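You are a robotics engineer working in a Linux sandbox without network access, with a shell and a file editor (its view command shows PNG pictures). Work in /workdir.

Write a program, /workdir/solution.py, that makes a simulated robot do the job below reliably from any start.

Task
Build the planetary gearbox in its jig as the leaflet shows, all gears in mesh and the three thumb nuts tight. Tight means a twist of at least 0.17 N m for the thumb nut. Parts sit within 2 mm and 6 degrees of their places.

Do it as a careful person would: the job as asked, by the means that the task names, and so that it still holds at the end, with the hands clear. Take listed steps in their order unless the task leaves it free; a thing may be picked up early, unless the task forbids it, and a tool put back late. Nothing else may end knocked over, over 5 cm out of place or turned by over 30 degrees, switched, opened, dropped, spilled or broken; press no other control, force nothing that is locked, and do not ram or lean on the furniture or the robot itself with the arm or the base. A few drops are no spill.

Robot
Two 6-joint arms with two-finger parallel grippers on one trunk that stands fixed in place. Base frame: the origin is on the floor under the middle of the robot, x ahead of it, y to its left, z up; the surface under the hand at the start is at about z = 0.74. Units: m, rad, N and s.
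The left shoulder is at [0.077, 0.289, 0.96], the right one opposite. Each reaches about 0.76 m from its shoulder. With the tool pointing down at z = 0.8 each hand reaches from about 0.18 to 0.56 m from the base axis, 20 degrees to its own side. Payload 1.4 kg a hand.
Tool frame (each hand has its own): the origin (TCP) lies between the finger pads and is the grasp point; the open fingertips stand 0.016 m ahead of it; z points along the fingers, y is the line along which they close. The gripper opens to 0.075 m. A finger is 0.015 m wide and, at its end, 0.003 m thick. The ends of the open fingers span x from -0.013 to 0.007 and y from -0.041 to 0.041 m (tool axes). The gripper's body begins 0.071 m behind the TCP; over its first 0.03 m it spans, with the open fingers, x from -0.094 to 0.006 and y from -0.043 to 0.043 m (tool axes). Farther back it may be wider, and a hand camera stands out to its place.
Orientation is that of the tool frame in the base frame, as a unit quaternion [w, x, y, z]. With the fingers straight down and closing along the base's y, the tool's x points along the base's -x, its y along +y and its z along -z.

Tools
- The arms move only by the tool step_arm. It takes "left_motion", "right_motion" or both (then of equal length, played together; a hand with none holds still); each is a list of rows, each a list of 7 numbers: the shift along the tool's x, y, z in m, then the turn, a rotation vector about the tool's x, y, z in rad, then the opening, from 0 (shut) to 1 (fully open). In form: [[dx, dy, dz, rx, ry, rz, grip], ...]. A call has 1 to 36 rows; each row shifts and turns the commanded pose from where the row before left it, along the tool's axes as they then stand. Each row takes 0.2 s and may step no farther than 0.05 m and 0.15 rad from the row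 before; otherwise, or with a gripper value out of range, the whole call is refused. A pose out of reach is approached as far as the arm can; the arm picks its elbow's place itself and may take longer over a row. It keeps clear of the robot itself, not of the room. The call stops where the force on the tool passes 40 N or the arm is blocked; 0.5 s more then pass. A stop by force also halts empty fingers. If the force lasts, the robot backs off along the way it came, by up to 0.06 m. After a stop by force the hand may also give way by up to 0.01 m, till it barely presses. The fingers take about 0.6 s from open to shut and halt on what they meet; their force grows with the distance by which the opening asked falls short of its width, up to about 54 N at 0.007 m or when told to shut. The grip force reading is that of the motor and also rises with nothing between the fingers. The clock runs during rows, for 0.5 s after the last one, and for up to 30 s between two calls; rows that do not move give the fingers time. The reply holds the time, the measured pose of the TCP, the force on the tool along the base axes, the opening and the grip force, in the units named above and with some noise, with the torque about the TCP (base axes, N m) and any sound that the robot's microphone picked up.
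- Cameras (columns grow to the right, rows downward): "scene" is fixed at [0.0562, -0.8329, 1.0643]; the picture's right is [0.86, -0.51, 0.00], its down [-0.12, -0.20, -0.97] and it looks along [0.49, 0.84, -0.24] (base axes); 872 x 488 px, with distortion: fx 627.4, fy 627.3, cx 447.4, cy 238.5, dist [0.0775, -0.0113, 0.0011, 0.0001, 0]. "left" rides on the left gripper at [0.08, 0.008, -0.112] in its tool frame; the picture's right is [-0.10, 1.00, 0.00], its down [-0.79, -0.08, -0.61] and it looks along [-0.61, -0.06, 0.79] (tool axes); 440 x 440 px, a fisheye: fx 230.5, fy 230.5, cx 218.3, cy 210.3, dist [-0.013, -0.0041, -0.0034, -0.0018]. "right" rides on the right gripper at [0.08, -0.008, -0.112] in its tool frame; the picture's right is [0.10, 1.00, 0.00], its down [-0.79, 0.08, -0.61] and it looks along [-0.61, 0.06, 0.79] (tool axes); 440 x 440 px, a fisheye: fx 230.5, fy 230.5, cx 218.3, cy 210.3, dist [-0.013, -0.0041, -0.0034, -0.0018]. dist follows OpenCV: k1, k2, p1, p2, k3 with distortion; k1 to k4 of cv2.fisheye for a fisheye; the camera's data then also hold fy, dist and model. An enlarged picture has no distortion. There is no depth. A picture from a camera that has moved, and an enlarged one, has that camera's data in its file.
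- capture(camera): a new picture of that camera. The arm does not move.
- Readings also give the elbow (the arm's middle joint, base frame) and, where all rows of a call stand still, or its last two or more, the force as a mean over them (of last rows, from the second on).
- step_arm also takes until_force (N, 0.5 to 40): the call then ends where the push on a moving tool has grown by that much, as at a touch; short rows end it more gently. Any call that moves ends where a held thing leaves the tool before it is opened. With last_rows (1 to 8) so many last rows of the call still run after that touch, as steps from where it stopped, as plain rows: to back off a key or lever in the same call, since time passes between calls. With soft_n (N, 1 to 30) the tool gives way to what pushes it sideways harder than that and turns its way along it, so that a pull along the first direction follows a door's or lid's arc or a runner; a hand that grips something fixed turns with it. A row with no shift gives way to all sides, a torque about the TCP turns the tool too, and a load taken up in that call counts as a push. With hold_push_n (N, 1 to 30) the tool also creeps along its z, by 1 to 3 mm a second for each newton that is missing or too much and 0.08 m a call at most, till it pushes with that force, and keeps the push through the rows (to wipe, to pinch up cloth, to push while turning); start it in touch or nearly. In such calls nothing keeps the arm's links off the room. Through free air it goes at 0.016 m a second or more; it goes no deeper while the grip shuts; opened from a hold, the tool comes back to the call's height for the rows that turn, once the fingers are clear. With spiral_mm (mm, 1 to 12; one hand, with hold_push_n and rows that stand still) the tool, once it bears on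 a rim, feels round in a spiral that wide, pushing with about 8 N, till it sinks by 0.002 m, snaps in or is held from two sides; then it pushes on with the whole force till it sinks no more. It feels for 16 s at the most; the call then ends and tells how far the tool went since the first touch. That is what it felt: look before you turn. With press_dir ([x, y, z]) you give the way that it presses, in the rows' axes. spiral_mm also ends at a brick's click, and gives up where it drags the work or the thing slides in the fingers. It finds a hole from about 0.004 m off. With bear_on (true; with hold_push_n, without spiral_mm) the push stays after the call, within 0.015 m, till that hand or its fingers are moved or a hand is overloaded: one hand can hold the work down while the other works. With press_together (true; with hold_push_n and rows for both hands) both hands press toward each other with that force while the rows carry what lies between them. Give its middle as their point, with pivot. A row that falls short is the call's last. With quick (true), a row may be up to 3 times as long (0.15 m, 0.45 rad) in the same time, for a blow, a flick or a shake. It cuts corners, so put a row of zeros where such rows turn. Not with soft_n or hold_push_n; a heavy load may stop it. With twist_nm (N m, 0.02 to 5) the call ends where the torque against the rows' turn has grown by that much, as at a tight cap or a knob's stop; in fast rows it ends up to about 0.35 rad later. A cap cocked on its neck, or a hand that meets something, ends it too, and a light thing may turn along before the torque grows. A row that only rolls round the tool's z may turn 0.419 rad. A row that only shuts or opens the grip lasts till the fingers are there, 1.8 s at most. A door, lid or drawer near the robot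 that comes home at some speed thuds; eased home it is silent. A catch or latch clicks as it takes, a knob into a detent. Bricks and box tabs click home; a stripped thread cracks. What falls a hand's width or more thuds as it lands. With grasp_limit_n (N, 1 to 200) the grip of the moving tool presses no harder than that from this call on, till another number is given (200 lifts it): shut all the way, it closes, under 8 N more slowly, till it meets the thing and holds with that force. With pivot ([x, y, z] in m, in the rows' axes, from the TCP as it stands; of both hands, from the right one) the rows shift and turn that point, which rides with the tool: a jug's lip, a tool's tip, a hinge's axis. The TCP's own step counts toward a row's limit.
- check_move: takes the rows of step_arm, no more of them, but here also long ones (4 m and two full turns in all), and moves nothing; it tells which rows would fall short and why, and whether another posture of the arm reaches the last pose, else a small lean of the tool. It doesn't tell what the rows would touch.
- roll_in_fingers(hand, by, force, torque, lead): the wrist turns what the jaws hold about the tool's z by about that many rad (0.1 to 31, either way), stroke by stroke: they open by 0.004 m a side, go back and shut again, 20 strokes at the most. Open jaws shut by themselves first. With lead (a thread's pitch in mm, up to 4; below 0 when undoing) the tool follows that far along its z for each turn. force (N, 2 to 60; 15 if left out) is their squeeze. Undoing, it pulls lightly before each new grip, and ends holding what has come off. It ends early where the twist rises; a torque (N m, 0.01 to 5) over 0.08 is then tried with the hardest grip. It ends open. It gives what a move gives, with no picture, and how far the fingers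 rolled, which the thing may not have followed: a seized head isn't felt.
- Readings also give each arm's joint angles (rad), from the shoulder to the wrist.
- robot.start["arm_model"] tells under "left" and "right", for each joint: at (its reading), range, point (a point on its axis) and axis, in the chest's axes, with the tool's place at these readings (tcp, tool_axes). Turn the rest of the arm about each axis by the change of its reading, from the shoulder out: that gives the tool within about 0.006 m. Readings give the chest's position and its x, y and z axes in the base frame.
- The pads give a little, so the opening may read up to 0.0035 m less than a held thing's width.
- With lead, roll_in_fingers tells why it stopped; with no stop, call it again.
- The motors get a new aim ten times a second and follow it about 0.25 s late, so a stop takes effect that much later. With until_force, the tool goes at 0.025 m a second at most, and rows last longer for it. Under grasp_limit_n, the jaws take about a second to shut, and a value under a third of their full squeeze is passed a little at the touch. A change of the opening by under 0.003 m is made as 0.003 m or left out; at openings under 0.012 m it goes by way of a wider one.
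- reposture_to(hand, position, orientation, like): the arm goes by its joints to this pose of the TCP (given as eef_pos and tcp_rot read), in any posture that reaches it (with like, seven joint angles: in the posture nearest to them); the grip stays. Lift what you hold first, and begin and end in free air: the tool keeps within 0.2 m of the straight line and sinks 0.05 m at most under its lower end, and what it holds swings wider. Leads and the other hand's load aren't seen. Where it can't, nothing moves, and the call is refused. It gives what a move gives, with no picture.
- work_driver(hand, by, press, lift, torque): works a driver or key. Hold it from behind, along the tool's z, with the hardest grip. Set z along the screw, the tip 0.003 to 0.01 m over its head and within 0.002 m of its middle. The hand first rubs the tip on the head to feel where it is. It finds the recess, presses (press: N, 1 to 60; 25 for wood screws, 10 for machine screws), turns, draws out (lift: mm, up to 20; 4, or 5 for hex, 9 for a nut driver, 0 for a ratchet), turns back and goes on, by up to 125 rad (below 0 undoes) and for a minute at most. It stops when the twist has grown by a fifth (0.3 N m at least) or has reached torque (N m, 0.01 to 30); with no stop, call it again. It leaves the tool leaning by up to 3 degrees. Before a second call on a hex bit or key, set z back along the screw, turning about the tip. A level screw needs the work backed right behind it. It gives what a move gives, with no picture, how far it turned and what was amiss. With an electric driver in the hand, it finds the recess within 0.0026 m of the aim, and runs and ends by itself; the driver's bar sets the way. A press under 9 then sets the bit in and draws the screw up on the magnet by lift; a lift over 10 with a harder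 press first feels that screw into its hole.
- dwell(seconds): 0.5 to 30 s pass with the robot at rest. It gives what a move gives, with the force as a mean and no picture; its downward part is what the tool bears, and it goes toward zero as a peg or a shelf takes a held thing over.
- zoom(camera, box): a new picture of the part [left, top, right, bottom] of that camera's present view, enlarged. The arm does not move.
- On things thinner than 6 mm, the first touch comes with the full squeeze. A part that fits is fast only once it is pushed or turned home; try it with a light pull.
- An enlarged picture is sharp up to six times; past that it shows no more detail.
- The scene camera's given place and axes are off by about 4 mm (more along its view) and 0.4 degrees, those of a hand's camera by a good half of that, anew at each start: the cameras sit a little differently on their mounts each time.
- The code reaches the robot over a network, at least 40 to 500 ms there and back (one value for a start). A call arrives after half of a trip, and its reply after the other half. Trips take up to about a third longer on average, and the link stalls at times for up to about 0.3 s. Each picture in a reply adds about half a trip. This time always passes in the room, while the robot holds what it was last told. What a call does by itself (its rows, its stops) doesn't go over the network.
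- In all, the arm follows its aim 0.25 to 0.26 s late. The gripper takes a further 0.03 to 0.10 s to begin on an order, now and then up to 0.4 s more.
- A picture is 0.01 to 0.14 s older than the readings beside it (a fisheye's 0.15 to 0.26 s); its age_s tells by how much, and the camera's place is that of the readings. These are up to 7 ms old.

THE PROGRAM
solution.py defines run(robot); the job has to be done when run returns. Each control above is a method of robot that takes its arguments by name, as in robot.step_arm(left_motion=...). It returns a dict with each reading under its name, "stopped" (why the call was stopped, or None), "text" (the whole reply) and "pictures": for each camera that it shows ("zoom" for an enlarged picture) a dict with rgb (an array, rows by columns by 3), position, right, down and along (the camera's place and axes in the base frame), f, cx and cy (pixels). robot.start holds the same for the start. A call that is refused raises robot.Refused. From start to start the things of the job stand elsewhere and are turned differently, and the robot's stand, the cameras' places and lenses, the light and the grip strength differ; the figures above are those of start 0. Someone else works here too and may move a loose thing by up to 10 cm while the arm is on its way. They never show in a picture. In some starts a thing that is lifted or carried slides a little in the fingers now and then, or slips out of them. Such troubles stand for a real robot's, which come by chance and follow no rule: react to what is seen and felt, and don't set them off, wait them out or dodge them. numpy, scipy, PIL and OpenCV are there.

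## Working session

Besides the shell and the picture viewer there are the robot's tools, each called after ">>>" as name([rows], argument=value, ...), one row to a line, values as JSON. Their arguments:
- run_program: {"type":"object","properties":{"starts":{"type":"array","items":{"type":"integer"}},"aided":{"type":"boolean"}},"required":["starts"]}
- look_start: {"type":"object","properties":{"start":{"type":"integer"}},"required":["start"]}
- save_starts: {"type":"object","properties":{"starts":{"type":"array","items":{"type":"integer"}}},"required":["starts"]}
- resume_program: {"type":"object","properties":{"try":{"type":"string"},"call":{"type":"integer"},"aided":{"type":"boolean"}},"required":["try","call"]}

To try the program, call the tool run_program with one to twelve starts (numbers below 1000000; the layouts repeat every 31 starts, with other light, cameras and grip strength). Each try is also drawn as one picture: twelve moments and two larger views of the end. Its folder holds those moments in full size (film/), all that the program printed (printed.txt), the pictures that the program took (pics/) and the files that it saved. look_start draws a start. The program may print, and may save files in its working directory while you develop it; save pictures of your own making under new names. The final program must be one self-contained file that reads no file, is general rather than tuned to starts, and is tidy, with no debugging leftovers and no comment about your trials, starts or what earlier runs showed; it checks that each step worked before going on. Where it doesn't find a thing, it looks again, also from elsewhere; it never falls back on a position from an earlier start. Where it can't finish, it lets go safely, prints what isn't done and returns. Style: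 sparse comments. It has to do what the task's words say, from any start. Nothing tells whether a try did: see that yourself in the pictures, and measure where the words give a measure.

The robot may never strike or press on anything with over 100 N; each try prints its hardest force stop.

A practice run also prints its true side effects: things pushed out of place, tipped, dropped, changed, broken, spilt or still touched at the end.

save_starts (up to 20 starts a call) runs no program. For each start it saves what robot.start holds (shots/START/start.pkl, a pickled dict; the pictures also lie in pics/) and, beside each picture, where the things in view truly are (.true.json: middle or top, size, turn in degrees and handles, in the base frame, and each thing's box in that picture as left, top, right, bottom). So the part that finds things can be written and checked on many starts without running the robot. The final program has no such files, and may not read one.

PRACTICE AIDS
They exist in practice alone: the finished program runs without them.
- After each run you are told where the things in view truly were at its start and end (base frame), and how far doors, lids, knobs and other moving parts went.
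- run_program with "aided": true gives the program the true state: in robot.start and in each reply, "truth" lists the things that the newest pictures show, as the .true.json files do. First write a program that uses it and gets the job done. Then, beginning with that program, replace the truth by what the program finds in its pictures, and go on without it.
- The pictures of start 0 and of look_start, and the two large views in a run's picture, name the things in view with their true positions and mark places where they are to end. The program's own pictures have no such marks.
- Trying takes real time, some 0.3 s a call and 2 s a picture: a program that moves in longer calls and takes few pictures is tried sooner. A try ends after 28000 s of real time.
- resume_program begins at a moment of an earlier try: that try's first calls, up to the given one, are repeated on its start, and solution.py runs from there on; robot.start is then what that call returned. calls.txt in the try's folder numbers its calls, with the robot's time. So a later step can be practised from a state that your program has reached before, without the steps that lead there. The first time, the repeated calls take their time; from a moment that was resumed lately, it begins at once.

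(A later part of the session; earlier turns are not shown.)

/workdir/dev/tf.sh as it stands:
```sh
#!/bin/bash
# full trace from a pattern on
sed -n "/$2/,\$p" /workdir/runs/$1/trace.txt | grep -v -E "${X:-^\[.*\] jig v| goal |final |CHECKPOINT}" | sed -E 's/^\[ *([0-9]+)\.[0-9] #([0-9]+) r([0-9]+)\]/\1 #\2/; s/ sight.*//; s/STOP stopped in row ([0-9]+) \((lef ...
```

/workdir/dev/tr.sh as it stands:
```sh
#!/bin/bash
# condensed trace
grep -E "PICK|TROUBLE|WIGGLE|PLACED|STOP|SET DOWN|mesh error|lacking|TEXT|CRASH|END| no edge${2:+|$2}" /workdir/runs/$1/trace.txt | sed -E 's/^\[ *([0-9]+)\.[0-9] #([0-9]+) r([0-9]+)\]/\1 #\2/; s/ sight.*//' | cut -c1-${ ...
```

View /workdir/dev/b.png

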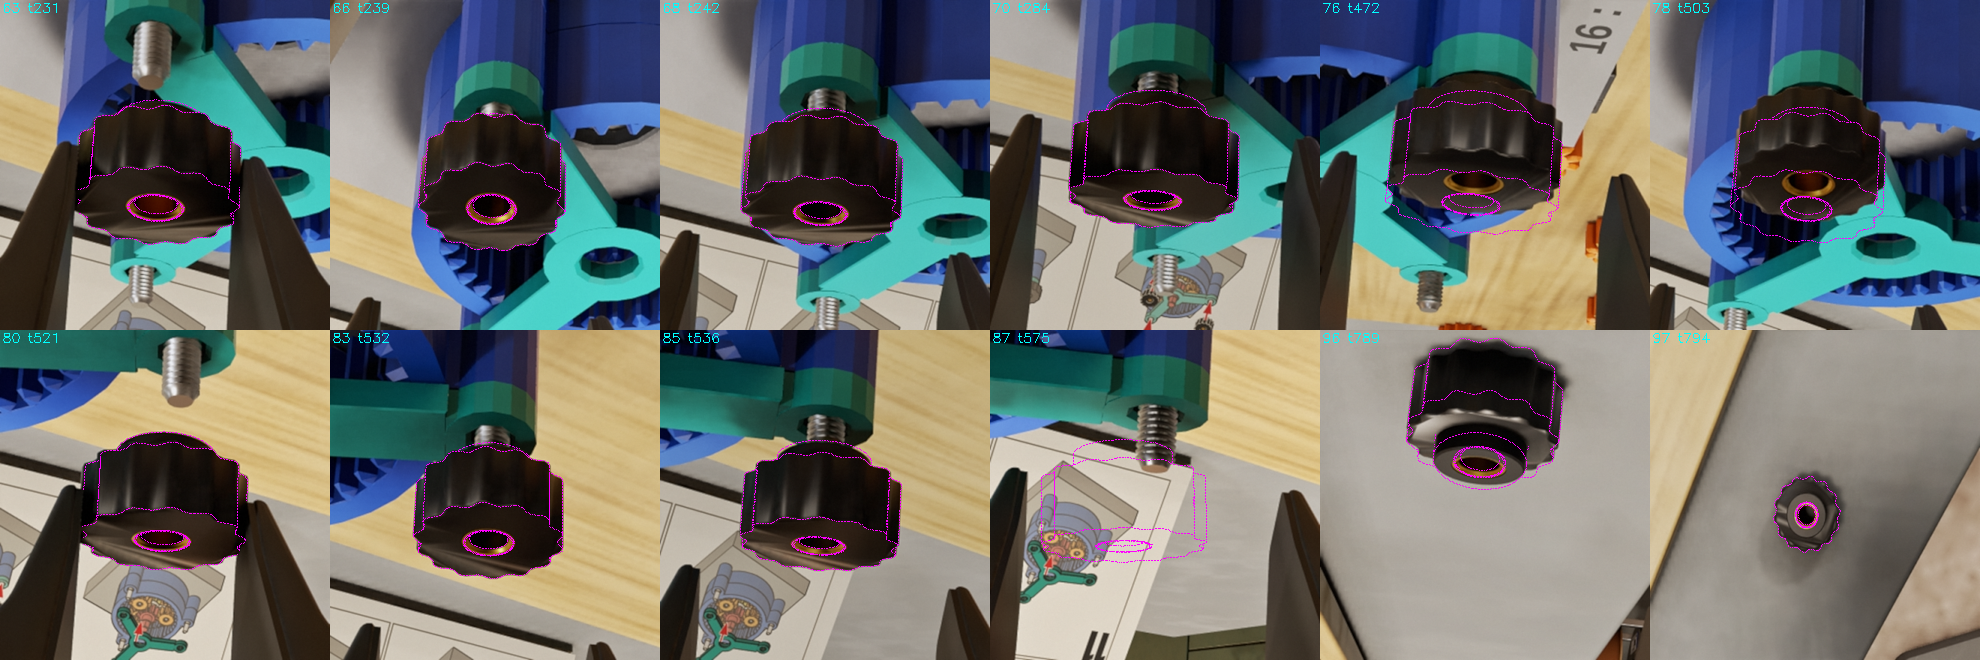

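View /workdir/dev/a.png

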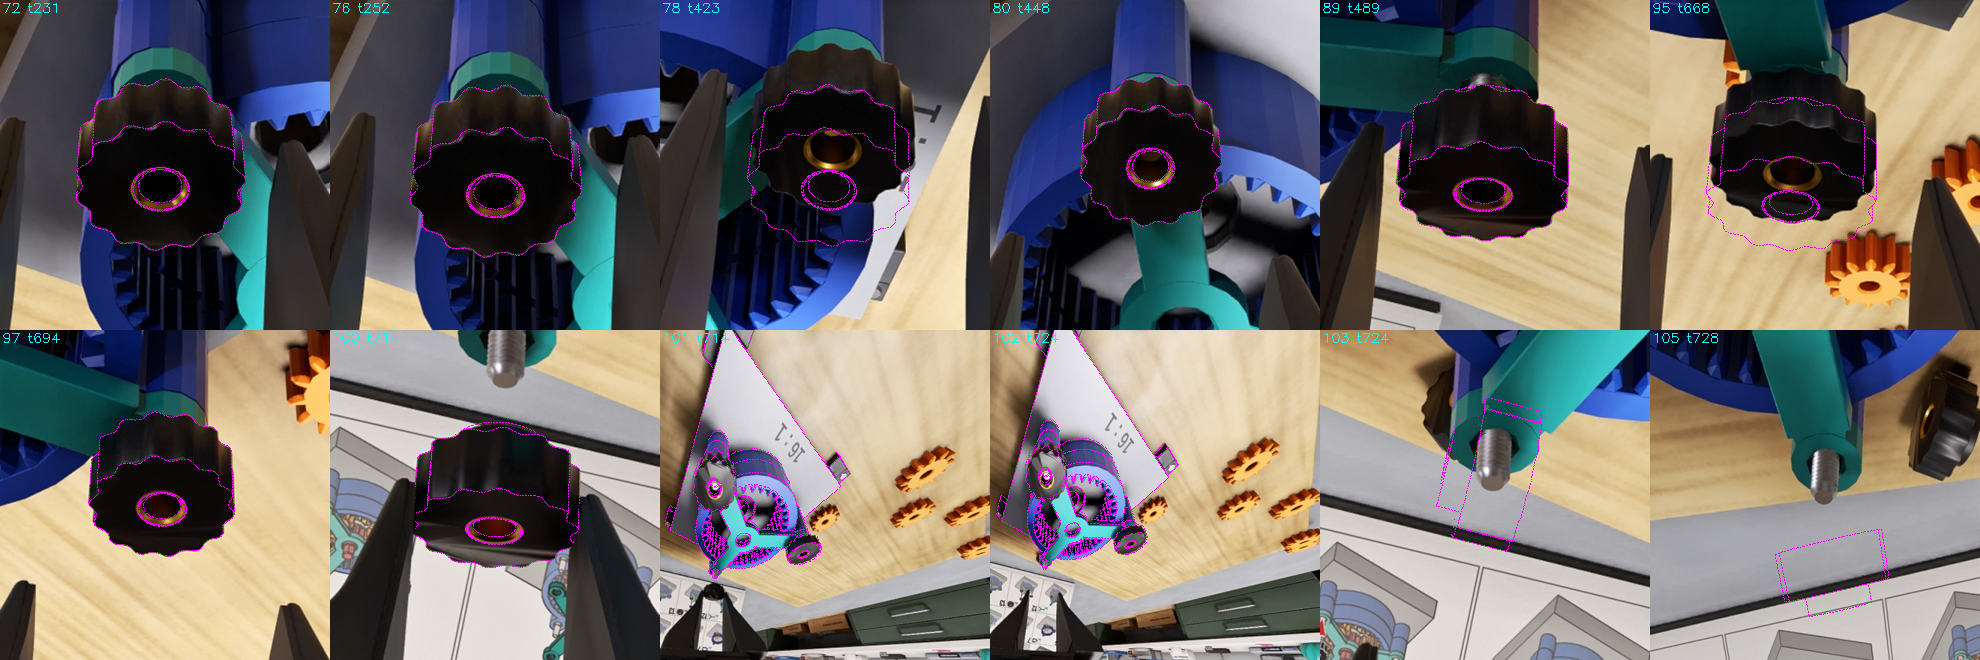

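```bash
cd /workdir && X="CHECKPOINT|STOP" W=130 dev/tf.sh 016_start24 "#137 " 62
```

```text
202 #137 identify v80 output carrier OK edge 0.47 col 0.80 n 349 tilt 56 [-94.9 -133.5 -2.2] low 755.7
202 #137 PICK output carrier right lean 21 in part 35 tilt 56 w 47.60 slack 0.58
206 #139 identify v81 output carrier OK edge 0.49 col 0.94 n 437 tilt 56 [-97.0 -133.7 -2.7] low 755.1
211 #142  lower [-0.1 0.8 17.0 0.1 0.2 -0.1] -> [0.2 0.8 -0.1 0.1 0.4 -0.0] F [0.5 -0.7 0.9]
212 #143  picked width 46.2 [0.3 0.5 -0.6 -0.1 0.3 -0.0] [0.3 -0.7 0.4]
212 #143  goal [0.0 0.0 2.0 -30.0] drop 0.00 lean 35 slack 1.00
219 #145 held v82 output carrier edge 0.53 width 46.2 change [2.3 -0.0 0.1 -0.9 -0.1 1.5]
219 #146 jig v83 edge 0.63 n 561 change [-0.2 1.4 -1.7 -0.1 0.0 0.1]
219 #146  goal [0.0 0.0 2.0 -30.0] drop 0.00 lean 35 slack 0.99
225 #150  lower [0.1 0.3 22.6 0.0 -0.2 -0.1] -> [2.0 2.4 11.9 0.3 -0.8 -0.1] F [-2.7 -0.4 0.2]
229 #151  WIGGLE 2.00 [2.1 1.6 -1.3 0.5 -0.5 0.4] F [-2.9 -1.0 1.4]
230 #152  lower [2.1 1.6 10.7 0.5 -0.5 0.4] -> [3.1 2.7 10.8 0.7 -0.7 0.3] F [-1.6 -0.9 0.8]
234 #153  WIGGLE 3.50 [2.6 2.2 -0.8 0.6 -0.8 0.4] F [-2.3 -1.4 0.6]
235 #154  lower [2.6 2.2 10.0 0.6 -0.8 0.4] -> [5.1 3.7 10.1 0.9 -1.5 0.4] F [0.8 0.6 1.2]
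237 #157 held v84 output carrier edge 0.52 width 46.2 change [-0.0 0.2 -2.7 0.9 9.9 0.8]
237 #158 jig v85 edge 0.64 n 566 change [-0.4 0.3 1.3 0.1 -0.1 0.1]
237 #158  goal [0.0 0.0 2.0 -30.0] drop 0.00 lean 45 slack 1.21
241 #160 held v86 output carrier edge 0.50 width 46.2 change [0.0 0.0 -0.1 -0.0 -0.1 -0.0]
241 #161 jig v87 edge 0.61 n 613 change [0.3 -1.3 -1.1 -0.3 0.2 -0.1]
241 #161  goal [0.0 0.0 2.0 -30.0] drop 0.00 lean 45 slack 1.21
248 #166  lower [-0.3 0.1 22.6 0.1 0.1 -0.0] -> [11.3 6.3 5.2 1.8 -2.8 0.1] F [-1.6 -0.9 5.0]
252 #167  WIGGLE 2.00 [4.2 2.5 -2.2 0.8 -0.8 0.7] F [0.2 0.1 1.0]
255 #170  lower [4.2 2.5 3.0 0.8 -0.8 0.7] -> [4.7 3.0 0.3 1.0 -1.2 0.7] F [1.0 0.1 2.2]
255 #170  release tilt 2 lean 46
258 #172 jig v88 edge 0.58 n 660 change [-0.2 1.2 0.9 0.0 -0.1 0.1]
258 #173 identify v89 output carrier OK edge 0.52 col 0.61 n 348 tilt 37 [5.0 2.7 16.3] low 770.4
262 #176 jig v90 edge 0.60 n 668 change [-1.8 2.5 -0.9 -0.2 -0.2 -0.1]
262 #177 identify v91 output carrier OK edge 0.47 col 0.88 n 328 tilt 37 [4.7 2.4 16.2] low 769.4
262 #177 MISPLACED output carrier [1.9 0.7 10.0 -20.2 31.4 -2.2]
262 #177 PICK output carrier left lean 40 in part 42 tilt 37 w 47.60 slack 0.55
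272 #180 identify v92 output carrier OK edge 0.62 col 0.79 n 383 tilt 37 [4.7 1.1 17.9] low 771.1
276 #182  lower [-0.1 1.7 16.3 0.4 -0.3 0.1] -> [1.1 1.0 0.0 0.5 -0.1 0.2] F [-0.3 0.0 1.0]
278 #183  picked width 46.5 [0.5 -0.3 -0.2 0.1 0.1 0.1] [0.4 -0.6 2.2]
278 #183  goal [0.0 0.0 2.0 -40.0] drop 0.00 lean 42 slack 1.17
282 #185 held v93 output carrier edge 0.58 width 46.5 change [-0.3 0.4 -0.2 -0.2 0.6 -0.0]
282 #186 jig v94 edge 0.68 n 639 change [1.2 -0.3 0.0 0.0 0.1 -0.1]
282 #186  goal [0.0 0.0 2.0 -40.0] drop 0.00 lean 43 slack 1.18
288 #191  lower [1.1 0.2 23.0 -0.0 -0.4 0.1] -> [6.1 0.9 18.8 0.1 -1.6 0.7] F [2.0 -0.8 0.1]
292 #192  WIGGLE 2.00 [1.9 -0.3 0.7 -0.0 -0.8 0.4] F [0.0 0.8 2.1]
294 #193  lower [1.9 -0.3 19.5 -0.0 -0.8 0.4] -> [9.8 -3.1 19.1 -1.1 -3.1 0.6] F [-1.8 1.2 0.3]
298 #194  WIGGLE 3.50 [3.0 -0.2 -0.9 -0.0 -1.0 0.3] F [3.3 -1.0 2.3]
299 #195  lower [3.0 -0.2 18.2 -0.0 -1.0 0.3] -> [7.7 -1.3 17.8 -0.3 -2.1 0.6] F [0.6 0.6 1.0]
301 #197 held v95 output carrier edge 0.56 width 46.5 change [-1.4 -0.1 -0.3 0.3 -4.2 0.2]
301 #198 jig v96 edge 0.65 n 640 change [-0.5 -1.1 1.4 -0.1 -0.0 -0.1]
301 #198  goal [0.0 0.0 2.0 -40.0] drop 0.00 lean 39 slack 1.06
307 #203  lower [-0.6 0.6 22.2 -0.0 0.3 0.0] -> [1.6 -1.2 22.5 -0.3 -0.4 0.1] F [0.7 1.7 2.0]
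311 #204  WIGGLE 2.00 [2.7 -0.5 -1.0 0.0 -1.1 0.5] F [-3.2 2.1 1.6]
313 #205  lower [2.7 -0.5 21.5 0.0 -1.1 0.5] -> [8.7 -2.1 16.8 -0.7 -2.3 0.7] F [-1.6 0.5 0.1]
317 #206  WIGGLE 2.00 [4.5 -1.0 0.3 -0.3 -1.1 0.4] F [-2.5 0.8 1.0]
318 #207  lower [4.5 -1.0 17.1 -0.3 -1.1 0.4] -> [8.8 -2.2 16.9 -0.7 -2.0 0.5] F [-0.4 0.7 0.9]
322 #208  WIGGLE 3.50 [4.2 -1.4 -0.2 -0.0 -1.1 0.2] F [-2.3 2.3 0.9]
323 #209  lower [4.2 -1.4 16.7 -0.0 -1.1 0.2] -> [10.7 -4.5 16.3 -1.1 -2.9 0.5] F [-0.5 0.3 0.8]
325 #211 held v97 output carrier edge 0.61 width 46.5 change [-1.4 -0.2 0.1 0.3 -4.0 0.2]
325 #212 jig v98 edge 0.69 n 615 change [0.2 -0.0 0.1 0.0 0.1 0.0]
325 #212  goal [0.0 0.0 2.0 -40.0] drop 0.00 lean 34 slack 0.93
332 #217  lower [-0.2 0.6 22.4 0.3 0.2 0.0] -> [-0.7 0.6 20.9 0.3 0.2 0.0] F [-1.6 1.2 1.6]
336 #218  WIGGLE 2.00 [-0.1 1.4 -5.3 0.3 0.1 0.3] F [2.4 -1.8 -0.5]
338 #220  lower [-0.1 1.4 15.7 0.3 0.1 0.3] -> [0.2 1.2 -0.7 0.0 -0.2 0.4] F [-3.3 2.7 0.6]
338 #220  release tilt 0 lean 35
340 #222 jig v99 edge 0.72 n 659 change [1.0 2.4 0.2 -0.1 -0.1 0.2]
340 #223 identify v100 output carrier OK edge 0.59 col 0.70 n 323 tilt 0 [-0.0 -0.7 7.4] low 760.1
340 #223 PLACED output carrier [-0.0 -0.7 0.1 0.1 0.1 -0.1]
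```

```bash
cd /workdir && X="CHECKPOINT|STOP" W=170 dev/tf.sh 016_start9 "#491 " 40;  X="CHECKPOINT|STOP" W=170 dev/tf.sh 016_start9 "#392 " 32
```

```text
718 #491 review v157 middle c [-0.1 0.5 20.3 54.1] input su [-0.4 0.3 25.5 -20.9] planet [-24.5 2.3 26.1 -95.3] planet [13.5 20.1 25.3 -6.5] planet [8.7 -21.7 26.1 -158.4
718 #491 mesh error -3.25
718 #491 PICK ring left lean 49 in part 49 tilt 0 w 10.20 slack 0.50
728 #494 identify v158 ring OK edge 0.60 col 0.91 n 844 tilt 0 [89.8 147.2 -16.6] low 752.5
732 #496  lower [1.1 0.2 15.7 -0.4 -0.3 0.0] -> [-0.1 0.9 -0.6 -0.2 -0.1 -0.0] F [-1.6 0.9 1.3]
733 #497  picked width 9.9 [0.2 1.0 -1.5 -0.2 -0.2 0.0] [-4.2 1.7 0.2]
733 #497  goal [0.0 0.0 19.3 0.0] drop 3.09 lean 49 slack 0.75
738 #499 held v159 ring edge 0.49 width 9.9 change [0.9 -3.2 -3.4 -0.1 -0.1 -1.1]
738 #500 jig v160 edge 0.73 n 432 change [-0.4 -1.5 -0.9 -0.6 0.3 -0.4]
738 #501 review v161 middle c [0.1 0.6 20.1 54.3] input su [-0.2 0.8 25.0 9.3] planet [-24.0 3.4 25.1 -125.3] planet [13.4 20.5 25.1 -36.0] planet [9.3 -20.7 25.1 171.8]
738 #501  goal [0.0 0.0 19.3 0.0] drop 3.33 lean 49 slack 0.73
745 #506  lower [-0.1 -0.3 32.6 -0.1 -0.0 0.0] -> [4.8 -5.2 25.9 -1.6 -2.1 -0.3] F [-0.8 0.4 -0.8]
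749 #507  WIGGLE 2.00 [3.1 1.0 0.7 0.1 -0.4 0.9] F [1.9 0.0 0.9]
751 #508  lower [3.1 1.0 26.5 0.1 -0.4 0.9] -> [3.7 0.4 24.7 -0.1 -0.7 0.8] F [-2.6 2.2 1.5]
754 #509  WIGGLE 3.50 [3.8 0.7 -1.9 0.1 -0.3 1.5] F [1.1 -0.1 1.9]
756 #510  lower [3.8 0.7 22.8 0.1 -0.3 1.5] -> [4.2 -0.1 20.8 -0.5 -0.5 1.6] F [-3.1 1.3 -0.4]
759 #511  WIGGLE 2.00 [4.1 0.9 0.0 0.2 -0.5 1.3] F [0.0 -1.3 2.3]
761 #512  lower [4.1 0.9 20.8 0.2 -0.5 1.3] -> [4.9 0.6 19.9 -0.1 -0.5 1.4] F [-1.7 0.9 -0.7]
764 #513  WIGGLE 3.50 [3.9 -0.1 0.9 -0.1 -1.2 0.4] F [5.6 -3.2 2.0]
766 #514  lower [3.9 -0.1 20.8 -0.1 -1.2 0.4] -> [5.0 -1.0 18.6 -0.4 -1.7 0.2] F [-1.9 0.2 2.6]
768 #517 held v162 ring edge 0.64 width 9.9 change [1.3 8.7 -4.0 -11.6 9.0 -3.8]
768 #518 jig v163 edge 0.75 n 463 change [-0.2 -0.7 0.6 -0.1 -0.2 -0.2]
768 #519 review v164 middle c [0.1 0.4 20.3 54.5] input su [-0.4 0.7 25.4 -20.5] planet [-24.4 3.5 25.5 -95.3] planet [13.1 20.6 25.5 -6.2] planet [9.2 -20.9 25.4 -158.1]
768 #519  goal [0.0 0.0 19.3 0.0] drop 3.77 lean 59 slack 0.93
772 #521 held v165 ring edge 0.64 width 9.9 change [0.1 -0.1 -0.1 -0.4 -0.1 -0.4]
772 #522 jig v166 edge 0.72 n 507 change [1.6 2.5 -1.4 0.0 0.1 0.2]
772 #523 review v167 middle c [-0.1 0.4 20.2 54.2] input su [-0.5 0.9 25.2 -20.5] planet [-24.4 3.7 25.2 -95.2] planet [13.2 20.6 25.1 -6.2] planet [9.2 -20.9 25.1 -158.5
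772 #523  goal [0.0 0.0 19.3 0.0] drop 3.15 lean 59 slack 0.93
776 #525  lower [0.2 0.0 35.0 -0.1 0.2 -0.1] -> [2.6 -3.0 30.8 -0.9 -0.7 -0.5] F [-2.0 0.2 -0.4]
780 #526  WIGGLE 2.00 [3.6 0.7 0.0 0.6 -0.9 0.6] F [0.5 0.0 0.9]
781 #527  lower [3.6 0.7 30.8 0.6 -0.9 0.6] -> [8.0 -3.1 31.1 -1.0 -2.6 0.1] F [0.1 -1.3 0.2]
785 #528  WIGGLE 3.50 [3.4 1.0 0.0 -0.2 -0.9 0.6] F [3.3 -2.1 1.1]
786 #529  lower [3.4 1.0 31.1 -0.2 -0.9 0.6] -> [4.5 -0.2 31.4 -0.9 -1.6 0.4] F [-2.9 1.9 0.8]
788 #531 held v168 ring edge 0.80 width 9.7 change [2.8 -4.7 0.1 3.9 2.4 -1.2]
788 #532 jig v169 edge 0.68 n 503 change [-1.9 -3.0 1.0 0.1 -0.1 -0.1]
788 #533 review v170 middle c [0.1 0.4 20.3 54.3] input su [-0.4 0.8 25.2 -20.3] planet [-24.3 3.8 25.3 -95.0] planet [13.0 20.5 25.2 -6.6] planet [9.2 -20.9 25.3 -158.3]
788 #533  goal [0.0 0.0 19.3 0.0] drop 2.49 lean 61 slack 1.00
797 #540  lower [-1.1 0.3 33.6 0.4 0.2 0.1] -> [-0.1 -0.7 0.6 0.3 -0.3 0.4] F [1.6 -0.1 0.4]
797 #540  release tilt 0 lean 61
799 #542 jig v171 edge 0.65 n 508 change [1.1 0.9 -1.0 0.2 -0.2 0.2]
566 #392 identify v135 planet OK edge 0.63 col 0.74 n 800 tilt 1 [-23.3 4.8 31.4] low 803.8
566 #392 PLACED planet [0.3 0.5 1.5 -0.2 -0.4 0.4]
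566 #392 === STEP 10 planet
566 #392 PICK planet right lean 48 in part 49 tilt 1 w 26.50 slack 0.56
577 #395 identify v136 planet OK edge 0.59 col 0.65 n 831 tilt 0 [-71.2 256.4 -18.3] low 753.9
582 #399  lower [0.1 0.6 20.1 -0.1 -0.2 0.1] -> [-0.1 0.1 0.1 -0.1 -0.1 0.0] F [0.0 -0.1 0.6]
584 #400  picked width 25.8 [0.8 0.5 -0.9 0.5 -0.7 -0.1] [2.9 3.4 -0.2]
584 #400  goal [15.6 18.4 23.9 -16.7] drop 0.00 lean 50 slack 0.92
588 #402 held v137 planet edge 0.46 width 25.8 change [-1.3 -0.4 0.6 0.6 -0.9 0.3]
588 #403 jig v138 edge 0.69 n 382 change [0.2 -0.9 -2.5 0.1 0.1 0.2]
588 #404 review v139 middle c [0.8 -0.6 20.5 48.9] input su [0.8 -0.5 25.2 -22.9] planet [-22.6 4.1 25.2 -106.1]
588 #404  goal [16.6 17.5 23.9 -14.2] drop 0.00 lean 49 slack 0.85
593 #407  lower [0.3 0.6 17.1 0.3 -0.0 -0.2] -> [6.2 4.7 10.4 1.4 -1.7 0.3] F [-1.3 -0.9 0.7]
597 #408  WIGGLE 2.00 [3.9 3.5 0.3 0.9 -1.3 1.1] F [2.4 1.5 1.4]
600 #411  lower [3.9 3.5 10.6 0.9 -1.3 1.1] -> [6.8 5.0 6.3 1.2 -2.6 1.2] F [-0.2 -1.2 6.1]
603 #412  WIGGLE 2.00 [5.8 4.1 2.4 1.4 -1.7 1.2] F [3.3 0.3 3.3]
606 #415  lower [5.8 4.1 8.6 1.4 -1.7 1.2] -> [7.1 4.8 5.5 1.5 -2.3 1.1] F [-3.3 -2.0 6.0]
610 #416  WIGGLE 3.50 [5.5 3.6 3.0 1.2 -1.8 1.2] F [4.6 0.0 2.1]
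612 #419  lower [5.5 3.6 8.5 1.2 -1.8 1.2] -> [6.4 4.0 6.2 1.6 -2.5 1.3] F [0.3 -1.0 7.4]
614 #422 held v140 planet edge 0.30 width 25.8 change [0.0 0.0 0.0 0.0 0.0 0.0]
614 #423 jig v141 edge 0.58 n 428 change [0.0 0.2 1.2 0.1 0.2 -0.2]
614 #424 review v142 middle c [-0.3 -0.3 20.5 47.7] input su [-0.3 -0.2 25.2 -25.5] planet [-23.7 5.5 25.0 -106.8]
614 #424  goal [15.8 17.4 23.9 -14.1] drop 0.09 lean 49 slack 0.85
622 #431  lower [-0.1 -0.2 14.5 0.1 0.2 -0.2] -> [0.7 1.8 2.3 1.1 -0.4 -0.1] F [-1.8 -1.2 5.9]
626 #432  WIGGLE 2.00 [1.0 2.5 1.0 1.2 -0.1 0.1] F [3.1 -0.3 3.9]
628 #435  lower [1.0 2.5 3.3 1.2 -0.1 0.1] -> [1.0 2.9 1.9 1.3 -0.4 0.0] F [0.6 -1.6 6.6]
632 #436  WIGGLE 3.50 [1.0 2.4 0.7 0.9 -0.1 0.2] F [2.2 0.1 2.6]
634 #439  lower [1.0 2.4 2.6 0.9 -0.1 0.2] -> [1.3 2.4 1.5 0.9 -0.4 0.1] F [1.8 -0.7 6.6]
634 #439  release tilt 1 lean 50
638 #441 jig v143 edge 0.61 n 410 change [0.1 -0.3 -0.1 -0.1 0.0 0.3]
638 #442 identify v144 planet OK edge 0.65 col 0.60 n 289 tilt 0 [15.8 17.4 31.3] low 802.3
638 #442 PLACED planet [-0.0 0.0 1.4 0.3 -0.3 1.2]
```

```bash
cd /workdir && X="CHECKPOINT|STOP" W=130 dev/tf.sh 016_start26 "STEP 13" 48; echo; dev/tr.sh 016_start15 "NUT|SCREW|final 24" | grep -v "force on the tool changed" | head -60
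```

```text
178 #110 === STEP 13 spider
178 #110 PICK spider right lean 42 in part 42 tilt 0 w 14.00 slack 0.50
188 #113 identify v56 spider OK edge 0.74 col 0.87 n 358 tilt 0 [57.9 -281.2 -7.2] low 765.6
195 #117  lower [-1.4 -0.4 15.1 -0.4 0.3 0.0] -> [-0.4 -0.2 0.1 -0.3 0.1 -0.0] F [1.0 -0.7 0.5]
196 #118  picked width 13.0 [0.6 -0.6 -1.9 -0.1 -0.4 -0.2] [3.8 1.4 0.2]
196 #118  goal [0.0 0.0 38.6 120.0] drop 0.00 lean 43 slack 0.77
203 #120 held v57 spider edge 0.58 width 13.0 change [0.1 -0.1 -1.5 0.1 -4.5 -0.0]
203 #121 jig v58 edge 0.61 n 502 change [-0.8 -0.2 0.4 -0.4 0.4 0.2]
203 #121  goal [0.0 0.0 38.6 120.0] drop 0.00 lean 38 slack 0.57
210 #126  lower [-0.5 -0.3 19.1 -0.1 0.1 0.1] -> [0.2 1.0 15.9 0.3 -0.1 0.2] F [-3.8 -2.6 -1.2]
214 #127  WIGGLE 2.00 [1.5 2.1 -0.6 0.3 -0.8 0.7] F [-4.3 -2.4 -0.2]
215 #128  lower [1.5 2.1 15.3 0.3 -0.8 0.7] -> [1.1 2.3 15.6 0.3 -0.6 0.6] F [-4.6 -1.7 0.4]
219 #129  WIGGLE 3.50 [2.3 0.3 0.0 0.2 -0.6 0.4] F [3.2 1.2 2.2]
221 #130  lower [2.3 0.3 15.6 0.2 -0.6 0.4] -> [3.1 1.4 15.5 0.7 -0.9 0.5] F [-1.6 -0.8 0.6]
222 #132 held v59 spider edge 0.55 width 13.0 change [0.1 -0.4 0.4 -0.0 1.1 0.5]
222 #133 jig v60 edge 0.62 n 481 change [0.1 0.2 0.8 0.0 -0.1 -0.1]
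222 #133  goal [0.0 0.0 38.6 120.0] drop 0.00 lean 39 slack 0.63
230 #138  lower [0.0 -0.4 19.7 -0.1 -0.0 -0.1] -> [1.6 1.5 16.1 0.7 -0.5 0.3] F [-4.7 -2.1 0.1]
234 #139  WIGGLE 2.00 [2.5 2.3 -1.9 1.0 -1.0 0.7] F [-3.9 -2.5 0.2]
235 #140  lower [2.5 2.3 14.2 1.0 -1.0 0.7] -> [3.1 3.7 14.8 1.2 -1.2 0.8] F [-0.5 1.0 0.4]
239 #141  WIGGLE 3.50 [1.2 0.2 0.5 0.1 -0.3 0.2] F [2.0 0.4 2.6]
241 #142  lower [1.2 0.2 15.3 0.1 -0.3 0.2] -> [4.9 2.8 14.3 1.1 -1.3 0.4] F [-1.5 0.0 0.3]
243 #144 held v61 spider edge 0.54 width 13.0 change [0.7 -0.0 -0.3 -0.3 1.7 0.3]
243 #145 jig v62 edge 0.63 n 488 change [0.1 0.2 0.4 0.0 -0.1 -0.0]
243 #145  goal [0.0 0.0 38.6 120.0] drop 0.00 lean 41 slack 0.70
249 #148  lower [-0.4 -0.2 20.5 -0.2 0.1 0.0] -> [1.8 0.9 16.0 0.3 -0.4 -0.0] F [-3.2 -1.3 0.2]
253 #149  WIGGLE 2.00 [1.5 2.2 -2.1 0.8 -0.6 0.7] F [-3.2 -1.1 2.6]
254 #150  lower [1.5 2.2 13.9 0.8 -0.6 0.7] -> [3.6 4.8 13.9 1.8 -1.3 0.9] F [-1.3 -0.5 -0.2]
258 #151  WIGGLE 2.00 [2.6 1.2 1.0 0.3 -0.7 0.4] F [-2.1 -0.5 1.3]
260 #152  lower [2.6 1.2 14.9 0.3 -0.7 0.4] -> [4.3 3.5 14.4 1.0 -1.3 0.6] F [-0.1 0.2 0.0]
264 #153  WIGGLE 3.50 [1.5 1.3 -0.4 0.4 -0.7 0.7] F [-1.7 -2.3 1.2]
265 #154  lower [1.5 1.3 14.0 0.4 -0.7 0.7] -> [3.7 3.9 13.8 1.3 -1.3 0.7] F [-2.4 -1.1 -1.1]
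267 #156 held v63 spider edge 0.53 width 13.0 change [-0.5 0.3 1.6 -0.6 1.7 0.2]
267 #157 jig v64 edge 0.63 n 479 change [-0.2 -0.7 -1.1 -0.1 0.1 -0.1]
267 #157  goal [0.0 0.0 38.6 120.0] drop 0.00 lean 42 slack 0.78
274 #161  lower [0.2 -0.5 19.6 -0.2 0.0 -0.2] -> [3.4 2.5 15.2 0.7 -1.0 -0.1] F [0.7 0.1 1.1]
278 #162  WIGGLE 2.00 [-0.1 0.3 -0.4 0.1 0.0 0.5] F [-2.9 -2.1 0.5]
279 #163  lower [-0.1 0.3 14.8 0.1 0.0 0.5] -> [1.8 3.1 14.8 0.9 -0.7 0.6] F [-2.3 -0.6 0.4]
283 #164  WIGGLE 3.50 [0.9 1.8 -0.5 0.5 -0.5 0.4] F [-0.9 -0.4 2.1]
285 #165  lower [0.9 1.8 14.3 0.5 -0.5 0.4] -> [3.4 4.3 14.9 1.4 -1.3 0.4] F [3.0 1.7 0.6]
287 #167 held v65 spider edge 0.50 width 13.0 change [0.4 -0.1 0.2 0.2 1.4 -0.0]
287 #168 jig v66 edge 0.61 n 513 change [0.9 -0.8 1.0 0.0 -0.1 -0.1]
287 #168  goal [0.0 0.0 38.6 120.0] drop 0.00 lean 44 slack 0.81
294 #172  lower [-0.0 -0.1 19.5 -0.2 -0.1 -0.0] -> [3.5 2.6 14.6 0.9 -1.2 0.1] F [-0.7 0.0 1.0]
298 #173  WIGGLE 2.00 [-0.1 0.9 -1.0 0.3 0.0 0.5] F [1.6 0.7 3.1]
299 #174  lower [-0.1 0.9 13.6 0.3 0.0 0.5] -> [1.3 4.5 14.2 1.1 -0.5 0.5] F [-4.4 -2.5 0.1]
303 #175  WIGGLE 3.50 [1.6 1.9 -0.8 0.5 -0.5 0.3] F [0.9 -0.3 2.3]
305 #176  lower [1.6 1.9 13.4 0.5 -0.5 0.3] -> [4.3 4.9 13.4 1.7 -1.6 0.4] F [-3.3 -2.3 1.1]

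89 #64 identify v36 ring no edge 0.44 col 0.00 n 258 tilt 70 [-130.2 155.2 -29.4] low 703.5
106 #76 lacking []
106 #76 PICK ring left lean 35 in part 35 tilt 1 w 10.20 slack 0.85
133 #93 PLACED ring [0.0 -0.2 0.0 -0.0 0.1 0.3]
133 #93 PICK ring left lean 35 in part 35 tilt 0 w 10.20 slack 0.64
156 #109 PLACED ring [-0.0 -0.2 -0.2 -0.1 0.1 0.1]
156 #109 PICK spider right lean 42 in part 42 tilt 0 w 14.00 slack 0.48
188 #125  WIGGLE 2.00 [0.2 -1.0 -4.2 -0.8 -0.2 0.2] F [2.6 1.6 0.3]
193 #130 PLACED spider [-0.3 -0.3 0.7 0.0 0.1 0.1]
193 #130 PICK thumb nut right lean 34 in part 35 tilt 1 w 24.20 slack 1.14
198 #132  NOT PICKED width 54.0 [-5.7 3.4 38.3 0.2 1.1 -0.2] [-2.3 0.3 0.8]
198 #132 PICK thumb nut right lean 35 in part 35 tilt 1 w 24.20 slack 0.86
220 #148 PLACED thumb nut [-0.9 -0.4 0.6 0.4 0.0 0.7]
220 #148 SCREW right pitch 42 range 87.76 -32.24 [564.9 -34.4 829.4]
224 #151 NUT v68 0.59 z 50.80 [-0.5 -0.3] tilt 0.2 yaw 0.3
229 #156 NUT v70 0.58 z 50.80 [-0.5 -0.1] tilt 0.2 yaw 0.3
238 #160 NUT v72 0.55 z 50.66 [-0.7 -0.5] tilt 0.0 yaw 10.1
248 #165 NUT v74 0.57 z 49.98 [-0.6 -0.3] tilt 0.2 yaw 5.0
257 #169 NUT v76 0.59 z 50.78 [-0.8 -0.4] tilt 0.1 yaw -8.9
267 #174 NUT v78 0.58 z 50.63 [-0.6 -0.2] tilt 0.2 yaw 1.6
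374 #200 STOP stopped in row 1 (right hand): the held thing left the tool; the commanded pose is now the measured one
422 #213 NUT v80 0.67 z 48.75 [0.9 -0.7] tilt 0.5 yaw 4.6
447 #240 final 24 [-0.3 1.5 -0.7 0.1 -0.3 1.3] [1.5 -0.8 1.6] Mz 0.050 twist 0.056 w 23.2
450 #243 NUT v82 0.61 z 47.70 [-1.0 -0.7] tilt 0.5 yaw -2.6
450 #243 PICK thumb nut right lean 41 in part 42 tilt 2 w 24.20 slack 0.50
454 #245 identify v83 thumb nut no edge 0.24 col 0.66 n 384 tilt 38 [-108.3 -375.0 -36.9] low 731.5
454 #245 TROUBLE the thumb nut is not where it was thought to be
458 #248 identify v84 thumb nut no edge 0.38 col 0.54 n 134 tilt 5 [56.6 -282.2 -16.2] low 754.6
458 #249 identify v85 thumb nut no edge 0.63 col -0.08 n 185 tilt 1 [-105.7 -367.6 -29.5] low 741.8
458 #250 identify v86 thumb nut no edge 0.62 col -0.08 n 171 tilt 1 [-105.8 -367.8 -29.3] low 742.0
463 #253 identify v88 thumb nut no edge 0.37 col 0.63 n 135 tilt 4 [55.5 -281.2 -15.7] low 755.3
463 #254 PICK thumb nut left lean 27 in part 28 tilt 35 w 24.20 slack 0.57
473 #257  NOT PICKED width 54.0 [-1.7 -0.5 28.2 12.1 0.4 -0.9] [-1.6 1.8 1.0]
473 #257 PICK thumb nut left lean 37 in part 28 tilt 37 w 24.20 slack 0.62
483 #264 STOP stopped in row 3 (left hand): the held thing left the tool; the commanded pose is now the measured one
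483 #264 TROUBLE the left arm was stopped on its way
483 #264 SET DOWN thumb nut
485 #265 TROUBLE the thumb nut is not where it was thought to be
494 #269 identify v93 thumb nut no edge 0.38 col 0.52 n 94 tilt 60 [-70.1 -63.9 -12.1] low 754.6
494 #270 PICK thumb nut left lean 24 in part 35 tilt 36 w 24.20 slack 0.38
505 #273  NOT PICKED width 53.6 [-2.0 4.6 27.0 0.0 2.3 1.9] [-1.4 2.1 0.6]
505 #273 PICK thumb nut left lean 24 in part 28 tilt 38 w 24.20 slack 0.40
528 #289 PLACED thumb nut [-1.3 0.6 1.1 -0.1 0.0 -1.1]
528 #289 SCREW left pitch 42 range 38.65 -89.35 [567.1 59.7 829.0]
532 #292 NUT v103 0.60 z 51.04 [-0.9 0.4] tilt 0.1 yaw -1.1
537 #297 NUT v105 0.58 z 50.94 [-0.9 0.5] tilt 0.1 yaw -1.0
547 #302 NUT v107 0.59 z 50.76 [-0.6 0.4] tilt 0.1 yaw -9.6
557 #307 NUT v109 0.61 z 50.77 [-0.7 0.4] tilt 0.1 yaw -12.4
694 #340 STOP stopped in row 17 (left hand): the held thing left the tool; the commanded pose is now the measured one
698 #343 NUT v111 0.62 z 47.85 [-1.5 -0.8] tilt 0.9 yaw -6.6
722 #369 final 24 [1.5 -0.1 -0.7 -0.2 -0.4 0.7] [1.5 -0.5 -0.8] Mz 0.080 twist 0.079 w 23.2
725 #372 NUT v113 0.61 z 47.12 [-0.6 0.2] tilt 0.2 yaw 9.6
725 #372 PICK thumb nut right lean 48 in part 49 tilt 1 w 24.20 slack 0.41
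734 #375 identify v114 thumb nut no edge 0.63 col 0.04 n 452 tilt 0 [-108.6 -368.1 -28.6] low 740.8
734 #375 TROUBLE the thumb nut is not where it was thought to be
738 #378 identify v115 thumb nut no edge 0.38 col 0.63 n 132 tilt 5 [55.3 -281.9 -14.8] low 754.8
738 #379 identify v116 thumb nut no edge 0.63 col -0.08 n 184 tilt 1 [-106.9 -367.3 -27.7] low 741.6
738 #380 identify v117 thumb nut no edge 0.62 col -0.08 n 163 tilt 1 [-106.9 -367.3 -27.5] low 741.8
742 #383 PICK thumb nut right lean 48 in part 49 tilt 1 w 24.20 slack 0.77
746 #385 identify v121 thumb nut no edge 0.60 col 0.08 n 459 tilt 0 [-108.6 -370.1 -28.6] low 740.8
```

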